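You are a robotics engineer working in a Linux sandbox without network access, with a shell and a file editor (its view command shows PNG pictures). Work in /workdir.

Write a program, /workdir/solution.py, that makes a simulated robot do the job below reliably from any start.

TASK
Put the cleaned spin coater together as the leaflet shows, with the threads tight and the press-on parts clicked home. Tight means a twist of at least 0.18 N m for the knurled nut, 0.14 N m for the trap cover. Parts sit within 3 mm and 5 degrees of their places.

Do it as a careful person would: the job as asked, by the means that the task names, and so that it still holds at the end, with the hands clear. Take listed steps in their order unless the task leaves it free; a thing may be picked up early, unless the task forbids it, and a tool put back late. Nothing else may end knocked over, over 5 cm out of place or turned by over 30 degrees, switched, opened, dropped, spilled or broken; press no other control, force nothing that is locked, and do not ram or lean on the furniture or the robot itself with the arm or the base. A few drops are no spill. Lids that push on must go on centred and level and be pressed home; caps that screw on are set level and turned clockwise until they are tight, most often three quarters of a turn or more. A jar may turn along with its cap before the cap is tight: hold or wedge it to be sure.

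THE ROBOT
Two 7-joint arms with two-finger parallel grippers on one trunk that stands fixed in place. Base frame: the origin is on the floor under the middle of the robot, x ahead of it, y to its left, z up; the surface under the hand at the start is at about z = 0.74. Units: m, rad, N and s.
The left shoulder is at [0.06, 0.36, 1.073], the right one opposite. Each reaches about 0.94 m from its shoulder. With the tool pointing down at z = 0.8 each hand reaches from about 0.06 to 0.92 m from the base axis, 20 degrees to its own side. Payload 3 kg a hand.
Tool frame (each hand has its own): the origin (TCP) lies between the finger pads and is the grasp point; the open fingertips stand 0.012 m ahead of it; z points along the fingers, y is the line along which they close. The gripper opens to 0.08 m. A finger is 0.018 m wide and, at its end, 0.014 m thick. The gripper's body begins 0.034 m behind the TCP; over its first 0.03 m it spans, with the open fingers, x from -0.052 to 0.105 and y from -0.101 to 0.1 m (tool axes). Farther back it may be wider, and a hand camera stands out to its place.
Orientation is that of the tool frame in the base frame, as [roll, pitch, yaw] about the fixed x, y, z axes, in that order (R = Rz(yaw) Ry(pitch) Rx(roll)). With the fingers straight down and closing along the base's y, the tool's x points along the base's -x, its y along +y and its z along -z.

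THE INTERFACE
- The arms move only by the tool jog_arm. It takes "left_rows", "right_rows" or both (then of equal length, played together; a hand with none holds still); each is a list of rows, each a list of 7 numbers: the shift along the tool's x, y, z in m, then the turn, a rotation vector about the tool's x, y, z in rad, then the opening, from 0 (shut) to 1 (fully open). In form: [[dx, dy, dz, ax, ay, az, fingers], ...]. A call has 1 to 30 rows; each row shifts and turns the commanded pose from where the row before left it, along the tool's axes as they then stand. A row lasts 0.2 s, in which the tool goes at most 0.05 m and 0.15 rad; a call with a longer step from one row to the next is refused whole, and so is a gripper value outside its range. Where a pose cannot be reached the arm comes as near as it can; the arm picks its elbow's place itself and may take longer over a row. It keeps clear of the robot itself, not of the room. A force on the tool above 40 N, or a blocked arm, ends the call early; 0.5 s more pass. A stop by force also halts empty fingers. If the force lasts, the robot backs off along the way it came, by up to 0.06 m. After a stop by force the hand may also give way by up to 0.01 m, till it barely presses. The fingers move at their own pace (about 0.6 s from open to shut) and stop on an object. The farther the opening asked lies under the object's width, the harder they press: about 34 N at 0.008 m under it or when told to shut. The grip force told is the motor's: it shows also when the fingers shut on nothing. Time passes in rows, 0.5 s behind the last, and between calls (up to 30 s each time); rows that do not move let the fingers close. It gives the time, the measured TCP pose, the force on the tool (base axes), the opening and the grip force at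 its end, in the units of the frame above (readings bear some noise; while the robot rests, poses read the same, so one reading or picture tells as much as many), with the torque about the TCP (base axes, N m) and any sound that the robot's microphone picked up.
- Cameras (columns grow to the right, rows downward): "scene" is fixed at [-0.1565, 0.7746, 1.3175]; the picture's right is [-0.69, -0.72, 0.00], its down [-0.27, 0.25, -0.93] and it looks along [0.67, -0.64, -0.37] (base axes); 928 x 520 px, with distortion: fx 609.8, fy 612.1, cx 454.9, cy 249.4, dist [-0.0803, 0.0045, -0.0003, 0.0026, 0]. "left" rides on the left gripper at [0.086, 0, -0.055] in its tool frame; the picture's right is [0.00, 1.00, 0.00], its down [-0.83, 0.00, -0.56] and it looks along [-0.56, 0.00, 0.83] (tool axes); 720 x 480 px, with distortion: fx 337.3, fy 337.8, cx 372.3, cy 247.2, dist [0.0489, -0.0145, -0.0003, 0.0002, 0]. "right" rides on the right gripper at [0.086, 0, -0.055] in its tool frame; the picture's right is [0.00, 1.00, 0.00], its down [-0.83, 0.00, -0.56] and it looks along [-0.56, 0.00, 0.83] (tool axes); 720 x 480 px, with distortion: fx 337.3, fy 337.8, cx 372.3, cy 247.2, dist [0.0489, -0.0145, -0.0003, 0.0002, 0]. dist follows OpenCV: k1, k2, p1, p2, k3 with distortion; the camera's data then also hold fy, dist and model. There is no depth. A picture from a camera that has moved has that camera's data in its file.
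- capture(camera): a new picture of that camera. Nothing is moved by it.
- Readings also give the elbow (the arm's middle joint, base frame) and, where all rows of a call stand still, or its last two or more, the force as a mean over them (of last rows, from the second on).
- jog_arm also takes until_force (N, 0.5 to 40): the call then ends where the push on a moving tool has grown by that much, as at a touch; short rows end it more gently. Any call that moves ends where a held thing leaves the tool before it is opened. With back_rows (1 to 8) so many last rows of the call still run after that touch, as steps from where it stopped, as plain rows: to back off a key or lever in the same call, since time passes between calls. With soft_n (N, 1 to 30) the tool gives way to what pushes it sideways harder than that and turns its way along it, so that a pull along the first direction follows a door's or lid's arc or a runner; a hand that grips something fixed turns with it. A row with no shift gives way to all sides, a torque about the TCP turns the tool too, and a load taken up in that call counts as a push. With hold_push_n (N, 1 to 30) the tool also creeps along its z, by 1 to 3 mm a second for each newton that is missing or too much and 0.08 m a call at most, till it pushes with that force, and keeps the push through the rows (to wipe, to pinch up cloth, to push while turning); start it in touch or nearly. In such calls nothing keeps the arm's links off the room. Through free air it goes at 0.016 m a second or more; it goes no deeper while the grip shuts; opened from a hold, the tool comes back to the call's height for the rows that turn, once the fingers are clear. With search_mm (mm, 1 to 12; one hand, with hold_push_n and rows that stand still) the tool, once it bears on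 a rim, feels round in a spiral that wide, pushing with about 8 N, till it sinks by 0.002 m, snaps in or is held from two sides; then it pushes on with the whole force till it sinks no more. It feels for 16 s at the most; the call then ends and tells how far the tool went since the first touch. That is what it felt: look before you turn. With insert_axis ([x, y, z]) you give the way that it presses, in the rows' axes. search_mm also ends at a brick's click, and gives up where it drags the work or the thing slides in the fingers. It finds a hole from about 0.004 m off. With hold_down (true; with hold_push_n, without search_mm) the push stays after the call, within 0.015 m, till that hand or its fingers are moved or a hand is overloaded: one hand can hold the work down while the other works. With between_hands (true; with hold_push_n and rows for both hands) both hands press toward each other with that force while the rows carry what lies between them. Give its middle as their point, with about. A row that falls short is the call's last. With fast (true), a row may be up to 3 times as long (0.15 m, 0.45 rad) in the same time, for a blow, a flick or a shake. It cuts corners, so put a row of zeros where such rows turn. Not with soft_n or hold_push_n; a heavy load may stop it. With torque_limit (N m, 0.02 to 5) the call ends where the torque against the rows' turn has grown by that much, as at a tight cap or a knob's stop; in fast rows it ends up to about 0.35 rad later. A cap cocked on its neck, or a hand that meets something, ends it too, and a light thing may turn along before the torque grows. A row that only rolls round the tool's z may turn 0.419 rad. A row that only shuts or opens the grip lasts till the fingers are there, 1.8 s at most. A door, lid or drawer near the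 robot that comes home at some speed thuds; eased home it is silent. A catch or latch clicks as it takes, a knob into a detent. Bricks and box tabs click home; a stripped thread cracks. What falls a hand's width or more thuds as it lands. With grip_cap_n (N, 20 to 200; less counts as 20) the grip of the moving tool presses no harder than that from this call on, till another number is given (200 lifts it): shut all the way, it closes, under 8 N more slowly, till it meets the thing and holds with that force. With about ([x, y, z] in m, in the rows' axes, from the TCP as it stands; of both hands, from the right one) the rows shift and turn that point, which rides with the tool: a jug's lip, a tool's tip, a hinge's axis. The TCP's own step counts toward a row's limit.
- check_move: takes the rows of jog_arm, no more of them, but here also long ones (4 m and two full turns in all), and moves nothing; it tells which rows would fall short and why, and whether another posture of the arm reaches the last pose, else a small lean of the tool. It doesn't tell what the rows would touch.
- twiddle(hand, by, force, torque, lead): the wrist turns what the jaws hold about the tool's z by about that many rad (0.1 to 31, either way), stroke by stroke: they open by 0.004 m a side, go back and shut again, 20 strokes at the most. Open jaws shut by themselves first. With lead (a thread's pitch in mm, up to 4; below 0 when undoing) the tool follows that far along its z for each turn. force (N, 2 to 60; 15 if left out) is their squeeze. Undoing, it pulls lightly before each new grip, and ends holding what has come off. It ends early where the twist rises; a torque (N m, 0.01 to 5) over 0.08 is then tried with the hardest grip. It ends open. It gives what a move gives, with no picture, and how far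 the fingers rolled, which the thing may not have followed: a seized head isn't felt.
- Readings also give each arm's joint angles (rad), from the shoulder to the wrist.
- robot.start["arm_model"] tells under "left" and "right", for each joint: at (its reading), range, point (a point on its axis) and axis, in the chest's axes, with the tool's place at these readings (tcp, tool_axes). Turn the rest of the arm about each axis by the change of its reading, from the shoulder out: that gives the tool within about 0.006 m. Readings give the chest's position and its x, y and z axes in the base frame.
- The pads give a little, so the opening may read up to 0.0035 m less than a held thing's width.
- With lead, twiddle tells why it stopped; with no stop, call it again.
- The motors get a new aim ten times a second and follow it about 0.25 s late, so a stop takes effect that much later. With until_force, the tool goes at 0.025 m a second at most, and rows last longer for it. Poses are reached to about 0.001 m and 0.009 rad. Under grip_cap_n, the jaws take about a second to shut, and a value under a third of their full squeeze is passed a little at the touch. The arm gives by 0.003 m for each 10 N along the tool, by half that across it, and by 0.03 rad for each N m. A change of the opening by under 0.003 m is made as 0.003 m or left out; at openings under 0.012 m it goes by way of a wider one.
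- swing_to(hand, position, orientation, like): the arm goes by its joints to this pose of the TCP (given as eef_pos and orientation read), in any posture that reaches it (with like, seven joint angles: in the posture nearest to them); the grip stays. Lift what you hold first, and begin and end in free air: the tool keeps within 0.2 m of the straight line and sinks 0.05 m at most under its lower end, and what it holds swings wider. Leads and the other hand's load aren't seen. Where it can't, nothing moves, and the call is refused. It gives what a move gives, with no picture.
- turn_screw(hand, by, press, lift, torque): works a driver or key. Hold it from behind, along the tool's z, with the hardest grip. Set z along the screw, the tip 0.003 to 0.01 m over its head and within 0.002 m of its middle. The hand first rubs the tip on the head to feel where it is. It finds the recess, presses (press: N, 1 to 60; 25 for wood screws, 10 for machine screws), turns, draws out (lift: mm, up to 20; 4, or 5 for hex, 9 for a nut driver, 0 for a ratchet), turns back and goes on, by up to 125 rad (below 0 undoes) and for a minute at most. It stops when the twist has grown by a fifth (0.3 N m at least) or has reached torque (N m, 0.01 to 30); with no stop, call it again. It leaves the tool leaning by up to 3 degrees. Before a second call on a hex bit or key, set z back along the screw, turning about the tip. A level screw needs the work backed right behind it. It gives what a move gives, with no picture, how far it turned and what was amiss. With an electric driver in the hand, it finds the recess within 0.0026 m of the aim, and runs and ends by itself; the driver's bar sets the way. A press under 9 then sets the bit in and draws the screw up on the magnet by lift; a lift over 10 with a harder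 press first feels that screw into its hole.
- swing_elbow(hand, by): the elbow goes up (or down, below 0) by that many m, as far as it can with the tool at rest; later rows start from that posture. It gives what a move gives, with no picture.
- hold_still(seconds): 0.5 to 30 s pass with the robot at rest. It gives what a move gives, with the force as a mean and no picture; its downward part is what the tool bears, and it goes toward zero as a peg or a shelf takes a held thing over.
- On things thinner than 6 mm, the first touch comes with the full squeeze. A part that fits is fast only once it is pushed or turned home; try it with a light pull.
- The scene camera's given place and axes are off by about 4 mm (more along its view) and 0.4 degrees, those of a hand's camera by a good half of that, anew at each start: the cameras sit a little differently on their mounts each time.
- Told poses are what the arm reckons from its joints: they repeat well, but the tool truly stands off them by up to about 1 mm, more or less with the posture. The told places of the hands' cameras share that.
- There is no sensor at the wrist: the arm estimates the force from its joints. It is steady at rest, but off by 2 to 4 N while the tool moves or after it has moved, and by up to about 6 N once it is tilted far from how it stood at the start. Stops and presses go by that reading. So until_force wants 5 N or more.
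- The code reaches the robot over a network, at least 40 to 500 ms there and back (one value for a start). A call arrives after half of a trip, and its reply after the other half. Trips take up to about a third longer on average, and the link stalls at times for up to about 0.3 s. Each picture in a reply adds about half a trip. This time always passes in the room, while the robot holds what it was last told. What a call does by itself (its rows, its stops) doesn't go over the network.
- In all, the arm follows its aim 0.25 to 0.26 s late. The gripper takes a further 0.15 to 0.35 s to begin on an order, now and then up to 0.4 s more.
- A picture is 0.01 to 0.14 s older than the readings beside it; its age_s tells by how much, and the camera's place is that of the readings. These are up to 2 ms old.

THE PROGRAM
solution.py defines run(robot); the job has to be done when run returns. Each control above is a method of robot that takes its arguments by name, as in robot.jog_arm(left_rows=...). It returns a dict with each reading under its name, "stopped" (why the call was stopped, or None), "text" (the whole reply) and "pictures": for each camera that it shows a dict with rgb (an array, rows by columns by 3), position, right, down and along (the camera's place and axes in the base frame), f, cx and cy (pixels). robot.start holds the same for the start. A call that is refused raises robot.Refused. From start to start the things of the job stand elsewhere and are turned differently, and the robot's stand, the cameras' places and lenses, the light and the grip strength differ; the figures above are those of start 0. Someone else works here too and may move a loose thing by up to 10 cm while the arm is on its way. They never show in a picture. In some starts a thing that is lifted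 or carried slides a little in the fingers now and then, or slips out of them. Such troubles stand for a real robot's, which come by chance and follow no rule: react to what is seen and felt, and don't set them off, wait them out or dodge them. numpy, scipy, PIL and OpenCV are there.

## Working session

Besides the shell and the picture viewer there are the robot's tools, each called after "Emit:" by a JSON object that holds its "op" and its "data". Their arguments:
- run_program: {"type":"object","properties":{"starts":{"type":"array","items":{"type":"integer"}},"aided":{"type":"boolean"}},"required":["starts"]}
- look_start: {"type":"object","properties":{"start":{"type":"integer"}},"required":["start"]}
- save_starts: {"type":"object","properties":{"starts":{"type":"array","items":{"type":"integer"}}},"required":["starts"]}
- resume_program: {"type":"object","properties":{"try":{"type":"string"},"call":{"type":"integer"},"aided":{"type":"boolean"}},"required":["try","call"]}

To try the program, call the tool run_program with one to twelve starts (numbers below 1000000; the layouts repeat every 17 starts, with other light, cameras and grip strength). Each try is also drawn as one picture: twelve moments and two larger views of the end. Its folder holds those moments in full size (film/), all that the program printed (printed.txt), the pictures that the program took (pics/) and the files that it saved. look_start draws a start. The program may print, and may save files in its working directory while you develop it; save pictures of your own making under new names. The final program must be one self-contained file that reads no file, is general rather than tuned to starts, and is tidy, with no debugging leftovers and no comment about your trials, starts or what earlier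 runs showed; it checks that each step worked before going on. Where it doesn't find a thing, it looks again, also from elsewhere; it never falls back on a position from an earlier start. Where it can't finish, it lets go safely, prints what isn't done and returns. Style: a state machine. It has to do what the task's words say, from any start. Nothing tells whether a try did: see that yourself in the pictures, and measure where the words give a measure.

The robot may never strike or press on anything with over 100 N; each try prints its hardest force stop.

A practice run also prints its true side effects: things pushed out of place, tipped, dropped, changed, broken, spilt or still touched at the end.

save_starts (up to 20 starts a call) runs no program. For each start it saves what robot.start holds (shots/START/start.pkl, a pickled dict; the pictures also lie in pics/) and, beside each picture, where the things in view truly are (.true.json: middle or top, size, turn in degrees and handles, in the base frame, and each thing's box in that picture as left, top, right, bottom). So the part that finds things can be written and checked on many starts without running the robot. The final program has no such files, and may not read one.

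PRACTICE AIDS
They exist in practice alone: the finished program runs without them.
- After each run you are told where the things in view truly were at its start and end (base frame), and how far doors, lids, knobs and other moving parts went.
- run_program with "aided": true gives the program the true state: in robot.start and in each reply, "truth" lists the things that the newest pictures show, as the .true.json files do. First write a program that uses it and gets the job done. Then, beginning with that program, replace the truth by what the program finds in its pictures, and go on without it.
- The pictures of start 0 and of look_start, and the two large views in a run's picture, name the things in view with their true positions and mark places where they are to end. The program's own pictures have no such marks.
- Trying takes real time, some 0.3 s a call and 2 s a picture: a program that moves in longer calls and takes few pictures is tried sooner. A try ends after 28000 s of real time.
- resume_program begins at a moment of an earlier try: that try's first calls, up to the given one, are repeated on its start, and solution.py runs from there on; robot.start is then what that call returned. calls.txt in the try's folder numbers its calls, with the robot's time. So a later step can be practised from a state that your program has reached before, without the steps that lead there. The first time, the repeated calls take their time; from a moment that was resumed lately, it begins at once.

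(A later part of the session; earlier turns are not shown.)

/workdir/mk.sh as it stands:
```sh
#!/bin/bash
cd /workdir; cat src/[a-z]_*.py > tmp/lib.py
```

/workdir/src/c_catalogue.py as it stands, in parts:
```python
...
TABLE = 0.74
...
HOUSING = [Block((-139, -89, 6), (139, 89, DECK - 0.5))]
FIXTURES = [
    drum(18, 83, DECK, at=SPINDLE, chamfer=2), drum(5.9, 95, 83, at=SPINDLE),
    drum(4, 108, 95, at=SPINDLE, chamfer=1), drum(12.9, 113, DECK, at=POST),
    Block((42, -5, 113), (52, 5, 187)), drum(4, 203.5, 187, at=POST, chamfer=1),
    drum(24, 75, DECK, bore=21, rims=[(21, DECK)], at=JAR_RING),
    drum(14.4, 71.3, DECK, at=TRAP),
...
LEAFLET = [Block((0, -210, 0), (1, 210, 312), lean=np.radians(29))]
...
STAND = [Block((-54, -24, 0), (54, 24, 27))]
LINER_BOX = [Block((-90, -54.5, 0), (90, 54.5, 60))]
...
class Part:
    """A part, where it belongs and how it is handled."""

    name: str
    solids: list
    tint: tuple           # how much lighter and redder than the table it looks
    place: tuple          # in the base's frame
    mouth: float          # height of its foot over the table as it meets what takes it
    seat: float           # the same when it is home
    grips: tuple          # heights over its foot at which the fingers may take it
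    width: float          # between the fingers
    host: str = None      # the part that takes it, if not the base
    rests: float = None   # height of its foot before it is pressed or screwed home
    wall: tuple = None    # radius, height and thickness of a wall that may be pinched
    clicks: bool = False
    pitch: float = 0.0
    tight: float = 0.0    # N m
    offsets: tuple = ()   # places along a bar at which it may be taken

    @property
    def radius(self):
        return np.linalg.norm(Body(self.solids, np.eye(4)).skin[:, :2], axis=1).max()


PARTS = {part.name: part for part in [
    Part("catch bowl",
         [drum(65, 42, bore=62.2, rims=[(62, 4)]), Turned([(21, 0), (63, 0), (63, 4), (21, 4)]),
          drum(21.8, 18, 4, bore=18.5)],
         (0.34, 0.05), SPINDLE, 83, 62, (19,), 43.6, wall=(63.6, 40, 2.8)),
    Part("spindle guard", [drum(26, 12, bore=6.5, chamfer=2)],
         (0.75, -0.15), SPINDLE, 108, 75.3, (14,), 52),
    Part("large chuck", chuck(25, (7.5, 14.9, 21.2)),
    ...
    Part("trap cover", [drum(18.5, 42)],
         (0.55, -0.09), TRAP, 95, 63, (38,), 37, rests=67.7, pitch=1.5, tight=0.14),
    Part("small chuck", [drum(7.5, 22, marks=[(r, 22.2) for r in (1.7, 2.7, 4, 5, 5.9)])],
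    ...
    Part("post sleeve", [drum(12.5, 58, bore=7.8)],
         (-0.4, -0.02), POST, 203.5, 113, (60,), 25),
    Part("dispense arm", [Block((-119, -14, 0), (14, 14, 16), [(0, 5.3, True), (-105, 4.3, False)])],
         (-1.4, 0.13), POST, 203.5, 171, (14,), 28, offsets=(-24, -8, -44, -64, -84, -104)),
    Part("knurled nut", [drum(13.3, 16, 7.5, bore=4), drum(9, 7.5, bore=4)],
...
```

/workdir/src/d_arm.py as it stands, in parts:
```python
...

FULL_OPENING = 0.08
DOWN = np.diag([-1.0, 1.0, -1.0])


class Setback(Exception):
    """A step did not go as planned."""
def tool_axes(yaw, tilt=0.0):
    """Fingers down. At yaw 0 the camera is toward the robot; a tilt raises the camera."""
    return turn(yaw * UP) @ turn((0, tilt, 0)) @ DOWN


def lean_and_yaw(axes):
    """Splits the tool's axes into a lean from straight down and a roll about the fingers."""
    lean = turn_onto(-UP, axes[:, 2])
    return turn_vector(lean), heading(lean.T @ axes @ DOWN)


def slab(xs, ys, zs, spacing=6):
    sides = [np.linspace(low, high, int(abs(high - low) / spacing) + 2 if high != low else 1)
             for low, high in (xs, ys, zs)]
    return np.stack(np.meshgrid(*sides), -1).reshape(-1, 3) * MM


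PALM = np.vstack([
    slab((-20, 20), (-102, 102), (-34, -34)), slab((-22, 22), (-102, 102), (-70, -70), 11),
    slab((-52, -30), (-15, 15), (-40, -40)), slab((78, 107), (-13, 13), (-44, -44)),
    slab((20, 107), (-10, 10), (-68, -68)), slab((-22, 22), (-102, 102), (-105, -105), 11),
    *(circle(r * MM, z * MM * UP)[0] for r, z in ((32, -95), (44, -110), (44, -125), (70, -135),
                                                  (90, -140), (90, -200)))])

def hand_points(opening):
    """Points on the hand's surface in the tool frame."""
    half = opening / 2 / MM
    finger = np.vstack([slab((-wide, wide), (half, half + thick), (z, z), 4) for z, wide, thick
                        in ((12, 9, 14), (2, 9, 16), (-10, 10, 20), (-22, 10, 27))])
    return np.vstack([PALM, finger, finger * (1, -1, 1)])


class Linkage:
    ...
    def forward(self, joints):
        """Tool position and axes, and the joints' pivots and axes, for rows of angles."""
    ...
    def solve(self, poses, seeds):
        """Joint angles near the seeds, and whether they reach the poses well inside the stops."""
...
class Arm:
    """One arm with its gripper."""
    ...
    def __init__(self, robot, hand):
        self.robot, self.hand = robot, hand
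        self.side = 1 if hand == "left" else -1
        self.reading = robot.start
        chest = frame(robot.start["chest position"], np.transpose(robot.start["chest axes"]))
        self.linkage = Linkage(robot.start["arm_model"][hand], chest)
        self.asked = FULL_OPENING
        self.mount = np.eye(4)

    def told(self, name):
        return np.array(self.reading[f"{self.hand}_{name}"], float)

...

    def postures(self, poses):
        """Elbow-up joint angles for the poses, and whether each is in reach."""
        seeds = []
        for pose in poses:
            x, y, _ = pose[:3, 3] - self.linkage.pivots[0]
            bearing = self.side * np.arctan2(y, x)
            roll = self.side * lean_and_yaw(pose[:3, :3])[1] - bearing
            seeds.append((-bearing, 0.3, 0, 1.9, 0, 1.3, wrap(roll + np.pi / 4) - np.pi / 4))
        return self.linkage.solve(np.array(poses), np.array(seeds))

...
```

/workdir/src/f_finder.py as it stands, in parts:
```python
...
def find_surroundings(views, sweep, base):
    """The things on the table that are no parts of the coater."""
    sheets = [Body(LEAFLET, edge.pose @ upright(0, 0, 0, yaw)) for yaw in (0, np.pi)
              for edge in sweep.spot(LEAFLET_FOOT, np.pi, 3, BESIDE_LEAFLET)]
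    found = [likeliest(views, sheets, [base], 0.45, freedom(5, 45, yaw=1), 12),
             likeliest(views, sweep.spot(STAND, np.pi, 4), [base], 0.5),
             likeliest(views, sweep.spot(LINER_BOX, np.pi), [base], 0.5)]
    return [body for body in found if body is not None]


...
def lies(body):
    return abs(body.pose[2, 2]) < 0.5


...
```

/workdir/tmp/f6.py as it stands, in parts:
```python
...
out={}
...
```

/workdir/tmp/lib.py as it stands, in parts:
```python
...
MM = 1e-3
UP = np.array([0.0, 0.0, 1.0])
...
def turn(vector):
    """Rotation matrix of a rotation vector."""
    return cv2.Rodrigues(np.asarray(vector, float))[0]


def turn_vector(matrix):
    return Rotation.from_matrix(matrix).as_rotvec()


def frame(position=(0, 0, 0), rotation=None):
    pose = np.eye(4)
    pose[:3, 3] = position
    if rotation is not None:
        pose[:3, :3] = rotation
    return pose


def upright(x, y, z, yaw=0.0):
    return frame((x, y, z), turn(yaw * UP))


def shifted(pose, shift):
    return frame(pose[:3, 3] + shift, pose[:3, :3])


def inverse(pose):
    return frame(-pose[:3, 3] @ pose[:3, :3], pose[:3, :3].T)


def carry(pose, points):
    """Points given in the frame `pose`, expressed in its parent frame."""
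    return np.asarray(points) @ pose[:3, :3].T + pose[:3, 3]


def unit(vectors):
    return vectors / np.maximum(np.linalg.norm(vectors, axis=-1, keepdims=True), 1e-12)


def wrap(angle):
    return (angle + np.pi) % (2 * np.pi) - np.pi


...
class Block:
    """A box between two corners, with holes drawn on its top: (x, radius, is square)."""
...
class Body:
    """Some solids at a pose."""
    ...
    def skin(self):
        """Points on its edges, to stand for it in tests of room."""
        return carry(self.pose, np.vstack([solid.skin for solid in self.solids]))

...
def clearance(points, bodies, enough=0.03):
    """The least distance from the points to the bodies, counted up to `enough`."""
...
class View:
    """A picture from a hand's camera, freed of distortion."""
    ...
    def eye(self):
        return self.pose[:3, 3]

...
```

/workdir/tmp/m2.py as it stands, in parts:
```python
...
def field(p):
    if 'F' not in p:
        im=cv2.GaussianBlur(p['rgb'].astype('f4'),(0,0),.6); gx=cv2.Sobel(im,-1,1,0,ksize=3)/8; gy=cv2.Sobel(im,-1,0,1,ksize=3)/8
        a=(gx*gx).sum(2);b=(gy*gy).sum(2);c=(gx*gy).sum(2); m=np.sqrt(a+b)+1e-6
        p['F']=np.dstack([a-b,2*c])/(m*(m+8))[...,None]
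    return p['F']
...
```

```bash
cd /workdir && sed -i 's/sheets, \[base\], 0.45/sheets, [base], 0.55/' src/f_finder.py && python3 - <<'EOF'
s=open('src/c_catalogue.py').read()
s=s.replace('SPINDLE, 108, 75.3','SPINDLE, 87, 75.3').replace('TRAP, 95, 63','TRAP, 72, 63').replace('POST, 203.5, 113','POST, 187, 113').replace('POST, 203.5, 171','POST, 187, 171')
s=s.replace('''    @property
    def radius(self):''','''    def __post_init__(self):
        self.rests = self.rests or self.seat
        self.home = frame(np.array([*self.place, self.seat]) * MM)

    @property
    def radius(self):''')
open('src/c_catalogue.py','w').write(s)
s=open('src/d_arm.py').read()
old=s[s.index('    def postures(self, poses):'):]
s=s.replace(old,'''    def postures(self, poses, seeds=None):
        """Elbow-up joint angles for the poses, and whether each is in reach."""
        if seeds is None:
            seeds = []
            for pose in poses:
                x, y, _ = pose[:3, 3] - self.linkage.pivots[0]
                bearing = self.side * np.arctan2(y, x)
                roll = self.side * lean_and_yaw(pose[:3, :3])[1] - bearing
                seeds.append((-bearing, 0.3, 0, 1.9, 0, 1.3, wrap(roll + np.pi / 4) - np.pi / 4))
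        return self.linkage.solve(np.array(poses), np.array(seeds))

    def route(self, goal, posture, height):
        """Tool poses up to `height`, by the joints' own way over the goal, and down to it."""
        ends = [shifted(pose, max(height - pose[2, 3], 0) * UP) for pose in (self.pose, goal)]
        (first, last), _ = self.postures(ends, [self.told("joint angles"), posture])
        joints = np.linspace(first, last, int(np.abs(last - first).max() / 0.11) + 2)
        positions, axes, _, _ = self.linkage.forward(joints)
        positions[:, 2] = np.maximum(positions[:, 2], min(positions[0, 2], positions[-1, 2]))
        return [*map(frame, positions, axes), goal], joints

    def rows(self, poses, step):
        rows, here = [], self.pose
        for goal in poses:
            change = inverse(here) @ goal
            shift, spin = change[:3, 3], turn_vector(change[:3, :3])
            count = int(max(np.linalg.norm(shift) / step, np.linalg.norm(spin) / self.TURN)) + 1
            rows += [[*(shift @ turn(spin * i / count) / count), *(spin / count)] for i in range(count)]
            here = goal
        return rows

    def play(self, rows, **options):
        """Runs the rows; tells why they were stopped, if they were."""
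        rows = [[*map(float, row), self.asked / FULL_OPENING] for row in rows]
        for first in range(0, len(rows), 30):
            self.reading = self.robot.jog_arm(**{f"{self.hand}_rows": rows[first:first + 30]}, **options)
            self.heard += self.reading.get("heard") or ""
            if self.reading["stopped"]:
                break
        return self.reading["stopped"]

    def move(self, *poses, step=STEP):
        """Goes through free air."""
        stopped = self.play(self.rows(poses, step) + [np.zeros(6)])
        if stopped:
            raise Setback(stopped)

    def feel(self, shift, force=8.0, step=5 * MM):
        """Shifts the tool slowly; tells whether it met something on the way."""
        return bool(self.play(self.rows([shifted(self.pose, shift)], step), until_force=force))

    def set_opening(self, width):
        self.asked = float(np.clip(width, 0, FULL_OPENING))
        self.play([np.zeros(6)])

    def look(self):
        self.reading = {**self.reading, **self.robot.capture(camera=self.hand)}
        return View(self.reading["pictures"][self.hand], self)
''').replace('''        self.mount = np.eye(4)
''','''        self.mount = np.eye(4)
        self.heard = ""
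''')
open('src/d_arm.py','w').write(s)
EOF
cat > src/g_planner.py <<'EOF'


# --------------------------------------------------------------------------------------
# What is known of the table, and how to move among it
# --------------------------------------------------------------------------------------

AMPLE, SCANT = 9 * MM, 1.5 * MM
HIGH = 1.08
STANDOFF = 0.065
OVER_MOUTH = 0.055
FOREARM = 0.07
SPINS = [upright(0, 0, 0, angle) for angle in np.radians(np.arange(0, 360, 15))]
OTHER_HAND = [Block((-110, -110, -12), (110, 110, 400))]


def back(pose, distance):
    """The tool's pose drawn back along its fingers."""
    return pose @ frame((0, 0, -distance))


@dataclass
class Bench:
    """Where everything stands. The poses of mounted parts are kept in the base's frame."""

    base: Body = None
    surroundings: list = field(default_factory=list)
    loose: dict = field(default_factory=dict)
    mounted: dict = field(default_factory=dict)

    def on_base(self, name):
        return Body(PARTS[name].solids, self.base.pose @ self.mounted[name])

    def assembly(self):
        return [self.base, *map(self.on_base, self.mounted)]

    def obstacles(self, but=None):
        return [*self.assembly(), *self.surroundings,
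                *(body for name, body in self.loose.items() if name != but)]

    def goal(self, part):
        """The part's pose when it is home."""
        if part.host is None:
            return self.base.pose @ part.home
        return self.on_base(part.host).pose @ inverse(PARTS[part.host].home) @ part.home


@dataclass
class Way:
    """A few tool poses to pass, the first being the one that matters, and the room left there."""

    merit: float
    room: float
    poses: np.ndarray
    posture: np.ndarray


@dataclass
class Plan:
    merit: float
    arm: Arm
    pick: Way
    width: float
    goal: np.ndarray


def spread(poses, points):
    """The points as carried by each of the poses."""
    return np.vstack([carry(pose, points) for pose in poses])


def forearm_room(arm, joints, bodies):
    pivots = arm.linkage.forward(np.atleast_2d(joints))[2]
    points = np.linspace(pivots[:, 3], pivots[:, 5], 8).reshape(-1, 3)
    return clearance(np.vstack([points, pivots[:, 6]]), bodies, FOREARM + 0.03) - FOREARM


def best_way(arm, ways, room_of, bodies):
    """Of some ways the one that is in easy reach all along and leaves most room."""
    ways = np.array(ways)
    joints, reached = arm.postures(ways[:, 0])
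    ease = np.minimum(joints - arm.linkage.low, arm.linkage.high - joints).min(1)
    for poses in ways.transpose(1, 0, 2, 3)[1:]:
        if reached.any():
            joints[reached], still = arm.postures(poses[reached], joints[reached])
            reached[reached] = still
    costs = (2 * np.clip(1 - ease / 0.3, 0, 1) + 0.2 * np.abs(joints[:, 6] + 0.4) + np.abs(joints[:, 4])) * MM
    best = None
    for index in sorted(np.flatnonzero(reached), key=costs.__getitem__):
        if best and best.merit >= AMPLE - costs[index]:
            break
        room = min(room_of(ways[index]), forearm_room(arm, joints[index], bodies), AMPLE)
        if room > SCANT and (not best or room - costs[index] > best.merit):
            best = Way(room - costs[index], room, ways[index], joints[index])
    return best


class Planner:
    """Chooses hands, grasps and ways."""

    def __init__(self, bench, arms):
        self.bench, self.arms = bench, arms

    def around(self, arm, but=None):
        """What this arm has to keep clear of, the other hand being parked."""
        parked = Body(OTHER_HAND, frame(park_pose(-arm.side)[:3, 3]))
        return [*self.bench.obstacles(but), parked]

    @staticmethod
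    def holds(part, body):
        """Ways to hold the part, easiest first: a cost, the tool in the part's frame, the width."""
        leans = (0, 15, -15, 25, 35, 45)
        if lies(body):
            grips = [(rank, (0, 0, grip), side * 90 + lean, 0, 0, part.width)
                     for rank, grip in enumerate(part.grips) for side in (-1, 1) for lean in leans]
        else:
            grips = [(rank + order / 2, (x, 0, grip), lean, yaw, 0, part.width)
                     for rank, grip in enumerate(part.grips) for order, x in enumerate(part.offsets or (0,))
                     for yaw in (0, np.pi)[:1 + bool(part.offsets)] for lean in leans]
            if part.wall:
                radius, grip, thickness = part.wall
                grips += [(3 * bool(part.grips), (0, 0, grip), lean, 0, side * radius, thickness)
                          for side in (-1, 1) for lean in leans]
        holds = [((rank + abs((lean + 45) % 90 - 45) / 10) * MM,
                  frame(np.array(point) * MM, tool_axes(yaw, np.radians(lean))) @ frame((0, aside * MM, 0)),
                  width * MM) for rank, point, lean, yaw, aside, width in grips]
        return sorted(holds, key=lambda hold: hold[0])

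    def picking(self, arm, part, body, tools, width):
        """The best of some tool poses to take the body with."""
        bodies, hand = self.around(arm, part.name), hand_points(width + SLACK)

        def room_of(way):
            steps = [back(way[0], distance) for distance in (0, 0.02, 0.04, STANDOFF)]
            return min(clearance(spread([*steps, *way[1:]], hand), bodies, AMPLE),
                       clearance(carry(way[0], PALM), [body], AMPLE) + AMPLE / 2,
                       carry(way[0], PALM)[:, 2].min() - TABLE)

        ways = [(tool, shifted(tool, 0.06 * UP), back(tool, STANDOFF)) for tool in tools]
        return best_way(arm, ways, room_of, bodies)

    def placing(self, arm, part, hold, width, goal):
        """The best way to bring the part, which lies at `hold` in the tool, to the goal.

        Its poses: home, drawn back from there, over the goal, and where the goal is in view.
        """
        bodies, hand = self.around(arm, part.name), hand_points(width + SLACK / 2)
        load = Body(part.solids, hold).skin
        rise = (part.mouth - part.seat) * MM + OVER_MOUTH

        def room_of(way):
            home, _, over, view = way
            steps = [shifted(home, height * UP) for height in (0, 0.015, 0.035, 0.06)]
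            aloft = [shifted(over, share * (view - over)[:3, 3]) for share in (0, 0.5, 1)]
            return min(clearance(spread([*steps, way[1], *aloft], hand), bodies, AMPLE),
                       clearance(spread(aloft, load), bodies, AMPLE + 0.005) - 0.005)

        ways = []
        for spin in SPINS[:1] if part.offsets else SPINS:
            home = goal @ spin @ inverse(hold)
            over = shifted(home, rise * UP)
            aside = min(np.abs(load[:, 0]).max(), 0.06) * max(-home[2, 2], 0)
            behind = 0.04 * np.hypot(*home[:2, 2])
            ways.append((home, back(home, 0.045), over, over @ frame((-aside, 0, -behind))))
        return best_way(arm, ways, room_of, bodies)

    def plan(self, part, goal, active):
        """The best hand and grasp to bring the loose part to the goal, if there is any."""
        body, best = self.bench.loose[part.name], None
        if lies(body):
            along = body.pose[:3, 2]
            body = Body(body.solids, frame(body.pose[:3, 3], np.transpose(
                [unit(np.cross(np.cross(along, UP), along)), unit(np.cross(along, UP)), along])))
            spins = SPINS[::len(SPINS) // 2]
        else:
            spins = SPINS[:1] if part.offsets else SPINS
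        for cost, tool, width in self.holds(part, body):
            if best and best.merit >= AMPLE - cost - 1.5 * MM:
                break
            pairs = [(spin, body.pose @ spin @ tool) for spin in spins]
            pairs = [(spin, pose) for spin, pose in pairs if pose[2, 2] < -0.6]
            floor = min(body.skin[:, 2].min(), TABLE + 0.01) + 1.5 * MM
            lift = max(floor - carry(pairs[0][1], FINGERTIPS)[:, 2].min(), 0) * UP
            tools = [shifted(pose, lift) for _, pose in pairs]
            hold = inverse(tools[0]) @ body.pose @ pairs[0][0]
            for arm in self.arms:
                pick = self.picking(arm, part, body, tools, width)
                place = pick and self.placing(arm, part, hold, width, goal)
                if place:
                    merit = pick.merit + place.merit - AMPLE - cost - 0.5 * MM * (arm is not active)
                    if not best or merit > best.merit:
                        best = Plan(merit, arm, pick, width, goal)
        return best

    def strokes(self, arm, part, goal):
        """The longest free turn of the upright tool round a threaded part: first pose, posture, angle."""
        bodies, hand = self.around(arm, part.name), hand_points(part.width * MM + SLACK)
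        pace = np.radians(7.5)
        tool = goal @ frame(part.grips[0] * MM * UP, DOWN)
        (middle,), _ = arm.postures([tool])
        rolls = np.arange(arm.linkage.low[6] + 0.2, arm.linkage.high[6] - 0.2, pace)
        sense = np.sign(arm.linkage.axes[6] @ arm.linkage.tool[:3, 2])
        rolls = rolls[::int(sense)]
        tools = [tool @ upright(0, 0, 0, sense * (roll - middle[6])) for roll in rolls]
        joints, reached = arm.postures(tools, [(*middle[:6], roll) for roll in rolls])
        longest, run = [], []
        for index, pose in enumerate(tools):
            free = reached[index] and clearance(carry(pose, hand), bodies) > 5 * MM
            run = run + [index] if free else []
            longest = max(longest, run, key=len)
        return (tools[longest[0]], joints[longest[0]], pace * (len(longest) - 1)) if longest else None

    def travel(self, arm, goal, posture=None, load=np.zeros((0, 3)), but=None):
        """Moves the arm to the goal, no higher than it takes to clear everything well."""
        if posture is None:
            (posture,), _ = arm.postures([goal])
        bodies, points = self.bench.obstacles(but) if self.bench.base else [], hand_points(arm.opening)
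        points = np.vstack([points[::2], load])
        lowest = max(min(arm.pose[2, 3], goal[2, 3]), TABLE + 0.12)
        for height in np.arange(lowest if bodies else HIGH, HIGH + 0.1, 0.03):
            poses, joints = arm.route(goal, posture, height)
            if min(clearance(spread(poses[:-1], points), bodies), forearm_room(arm, joints, bodies)) > 0.025:
                break
        arm.move(*poses)


def park_pose(side):
    return frame((0.34, side * 0.58, HIGH), DOWN)
EOF
python3 - <<'EOF'
s=open('/workdir/src/d_arm.py').read()
s=s.replace('FULL_OPENING = 0.08\n','FULL_OPENING = 0.08\nSLACK = 0.014\n').replace('''def hand_points(opening):''','''FINGERTIPS = slab((-9, 9), (0, 0), (12, 12), 18)


def hand_points(opening):''')
open('/workdir/src/d_arm.py','w').write(s)
EOF
./mk.sh; cat > tmp/p1.py <<'EOF'
from dev import *
import sys
class R: pass
def setup(n):
    r=R(); r.start=pickle.load(open(f'shots/{n}/start.pkl','rb')); arms=[Arm(r,'right'),Arm(r,'left')]
    Bp,O,F=pickle.load(open('tmp/layouts.pkl','rb'))[n]
    b=Bench(Body(HOUSING+FIXTURES,Bp),[Body({'L':LEAFLET,'S':STAND,'B':LINER_BOX}[k],p) for k,p in O],{k:Body(PARTS[k].solids,p) for k,p in F.items()})
    return b,arms,Planner(b,arms)
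if __name__=='__main__':
  for n in (map(int,sys.argv[1:]) if sys.argv[1:] else sorted(pickle.load(open('tmp/layouts.pkl','rb')))):
    b,arms,pl=setup(n); act=None; out=[]; t=time.time()
    for k,part in PARTS.items():
        if k in b.loose:
            g=b.goal(part); p=pl.plan(part,g,act); s=k.split()[-1][:4]+k[0]*('chuck' in k)
            if p is None: out.append(s+':NONE')
            else:
                act=p.arm; tool=p.pick.poses[0]; w=pl.placing(act,part,inverse(tool)@b.loose[k].pose,p.width,g); tl=round(np.degrees(np.arcsin(tool[2,0])))
                x='%s%s'%(act.hand[0].upper(),('%+d'%tl if tl else '')+('w' if p.width<.005 else ''))
                if min(p.pick.room,w.room if w else 0)<.0089: x+='(%.0f,%.0f)'%(p.pick.room*1e3,w.room*1e3 if w else -1)
                if part.pitch: x+=str([round(float(q[2]),1) if q else 0 for q in (pl.strokes(a,part,g) for a in arms)])
                if 'resist' in k and w: x+='u%d'%np.degrees(np.arctan2(w.poses[0][2,0],-w.poses[0][2,2]))
                out.append(s+':'+x)
            del b.loose[k]
        b.mounted[k]=part.home
    print(n,'%.0fs'%(time.time()-t),' '.join(out),flush=True)
EOF
python3 tmp/f6.py | cut -c1-150; python3 tmp/p1.py
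```

```text
17 17s 37s [([0.86, -0.18], -3), ([0.81, -0.31], 90), ([1.0, 0.48], 92)] []
18 17s 37s [([0.83, 0.05], 0), ([0.76, -0.06], 90), ([0.95, 0.73], 92)] []
20 16s 35s [([0.43, 0.14], -180), ([0.49, 0.21], 90), ([0.3, -0.58], 92)] []
21 17s 39s [([0.83, -0.14], 0), ([0.78, -0.17], 84), ([0.95, 0.58], 92)] []
23 15s 37s [([0.92, -0.04], 0), ([0.86, -0.11], 90), ([1.05, 0.68], 92)] []
25 16s 38s [([0.88, -0.26], 0), ([0.81, -0.31], 90), ([1.0, 0.48], 92)] []
27 17s 38s [([0.83, -0.17], 0), ([0.76, -0.21], 90), ([0.95, 0.58], 92)] []
29 17s 37s [([0.83, -0.09], 0), ([0.76, -0.16], 90), ([0.95, 0.63], 92)] []
30 17s 38s [([0.82, -0.31], -4), ([0.76, -0.36], 90), ([0.95, 0.43], 92)] []
32 17s 39s [([0.82, -0.21], 2), ([0.76, -0.26], 90), ([0.95, 0.53], 92)] []
0 38s bowl:L(9,6) guar:R(9,8) chucl:R adap:L(9,7) ring:NONE lid:L knob:R jar:R(9,8) elem:R(9,8) cap:R(9,8) cove:R[2.2, 1.0] chucs:R-15(9,8) chucm:R(2,2) slee:R+35(9,8) arm:NONE nut:R(9,3)[0.1, 0.1] filt:R(9,4) syri:R+15(9,8)u-75 head:R(9,7)
1 59s bowl:L(9,7) guar:L(9,8) chucl:R adap:R(9,7) ring:NONE lid:L knob:L+15(9,8) jar:L(9,8) elem:L(9,8) cap:L(9,8) cove:L[1.4, 2.0] chucs:R-15(9,8) chucm:R(9,2) slee:R(9,4) arm:L nut:L(9,3)[0.3, 0.1] filt:L(9,4) syri:L+15u-75 head:L(9,7)
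3 32s bowl:R(9,6) guar:R(9,8) chucl:R adap:R+35(9,7) ring:NONE lid:R knob:NONE jar:NONE elem:NONE cap:NONE cove:NONE chucs:R+45(2,7) chucm:NONE slee:R+45 arm:R+15 nut:R+25(9,3)[0, 0] filt:R(9,4) syri:Ru90 head:R+35(9,7)
4 53s bowl:L(9,6) guar:R(9,8) chucl:R adap:L(9,7) ring:NONE lid:L knob:R jar:R(9,8) elem:R(9,8) cap:L(9,8) cove:L[2.2, 0.9] chucs:L-15(9,8) chucm:R-15(9,5) slee:R(9,4) arm:L+15 nut:R-15(9,3)[0.1, 0.1] filt:NONE syri:Ru90 head:R(9,7)
Still running in the background as job /tmp/bash_jobs.1000/1e2d228d5493 (pid 3662).
```

```bash
cd /workdir; kill -- -$(cat /tmp/bash_jobs.1000/1e2d228d5493/pid) 2>/dev/null; ls; ls src; wc -l src/*
```

```text
build.sh
mk.sh
pics
runs
shots
solution.py
src
start0
tmp
a_geometry.py
b_solids.py
c_catalogue.py
d_arm.py
e_vision.py
f_finder.py
g_planner.py
   71 src/a_geometry.py
  155 src/b_solids.py
  120 src/c_catalogue.py
  174 src/d_arm.py
  215 src/e_vision.py
  179 src/f_finder.py
  227 src/g_planner.py
 1141 total
```

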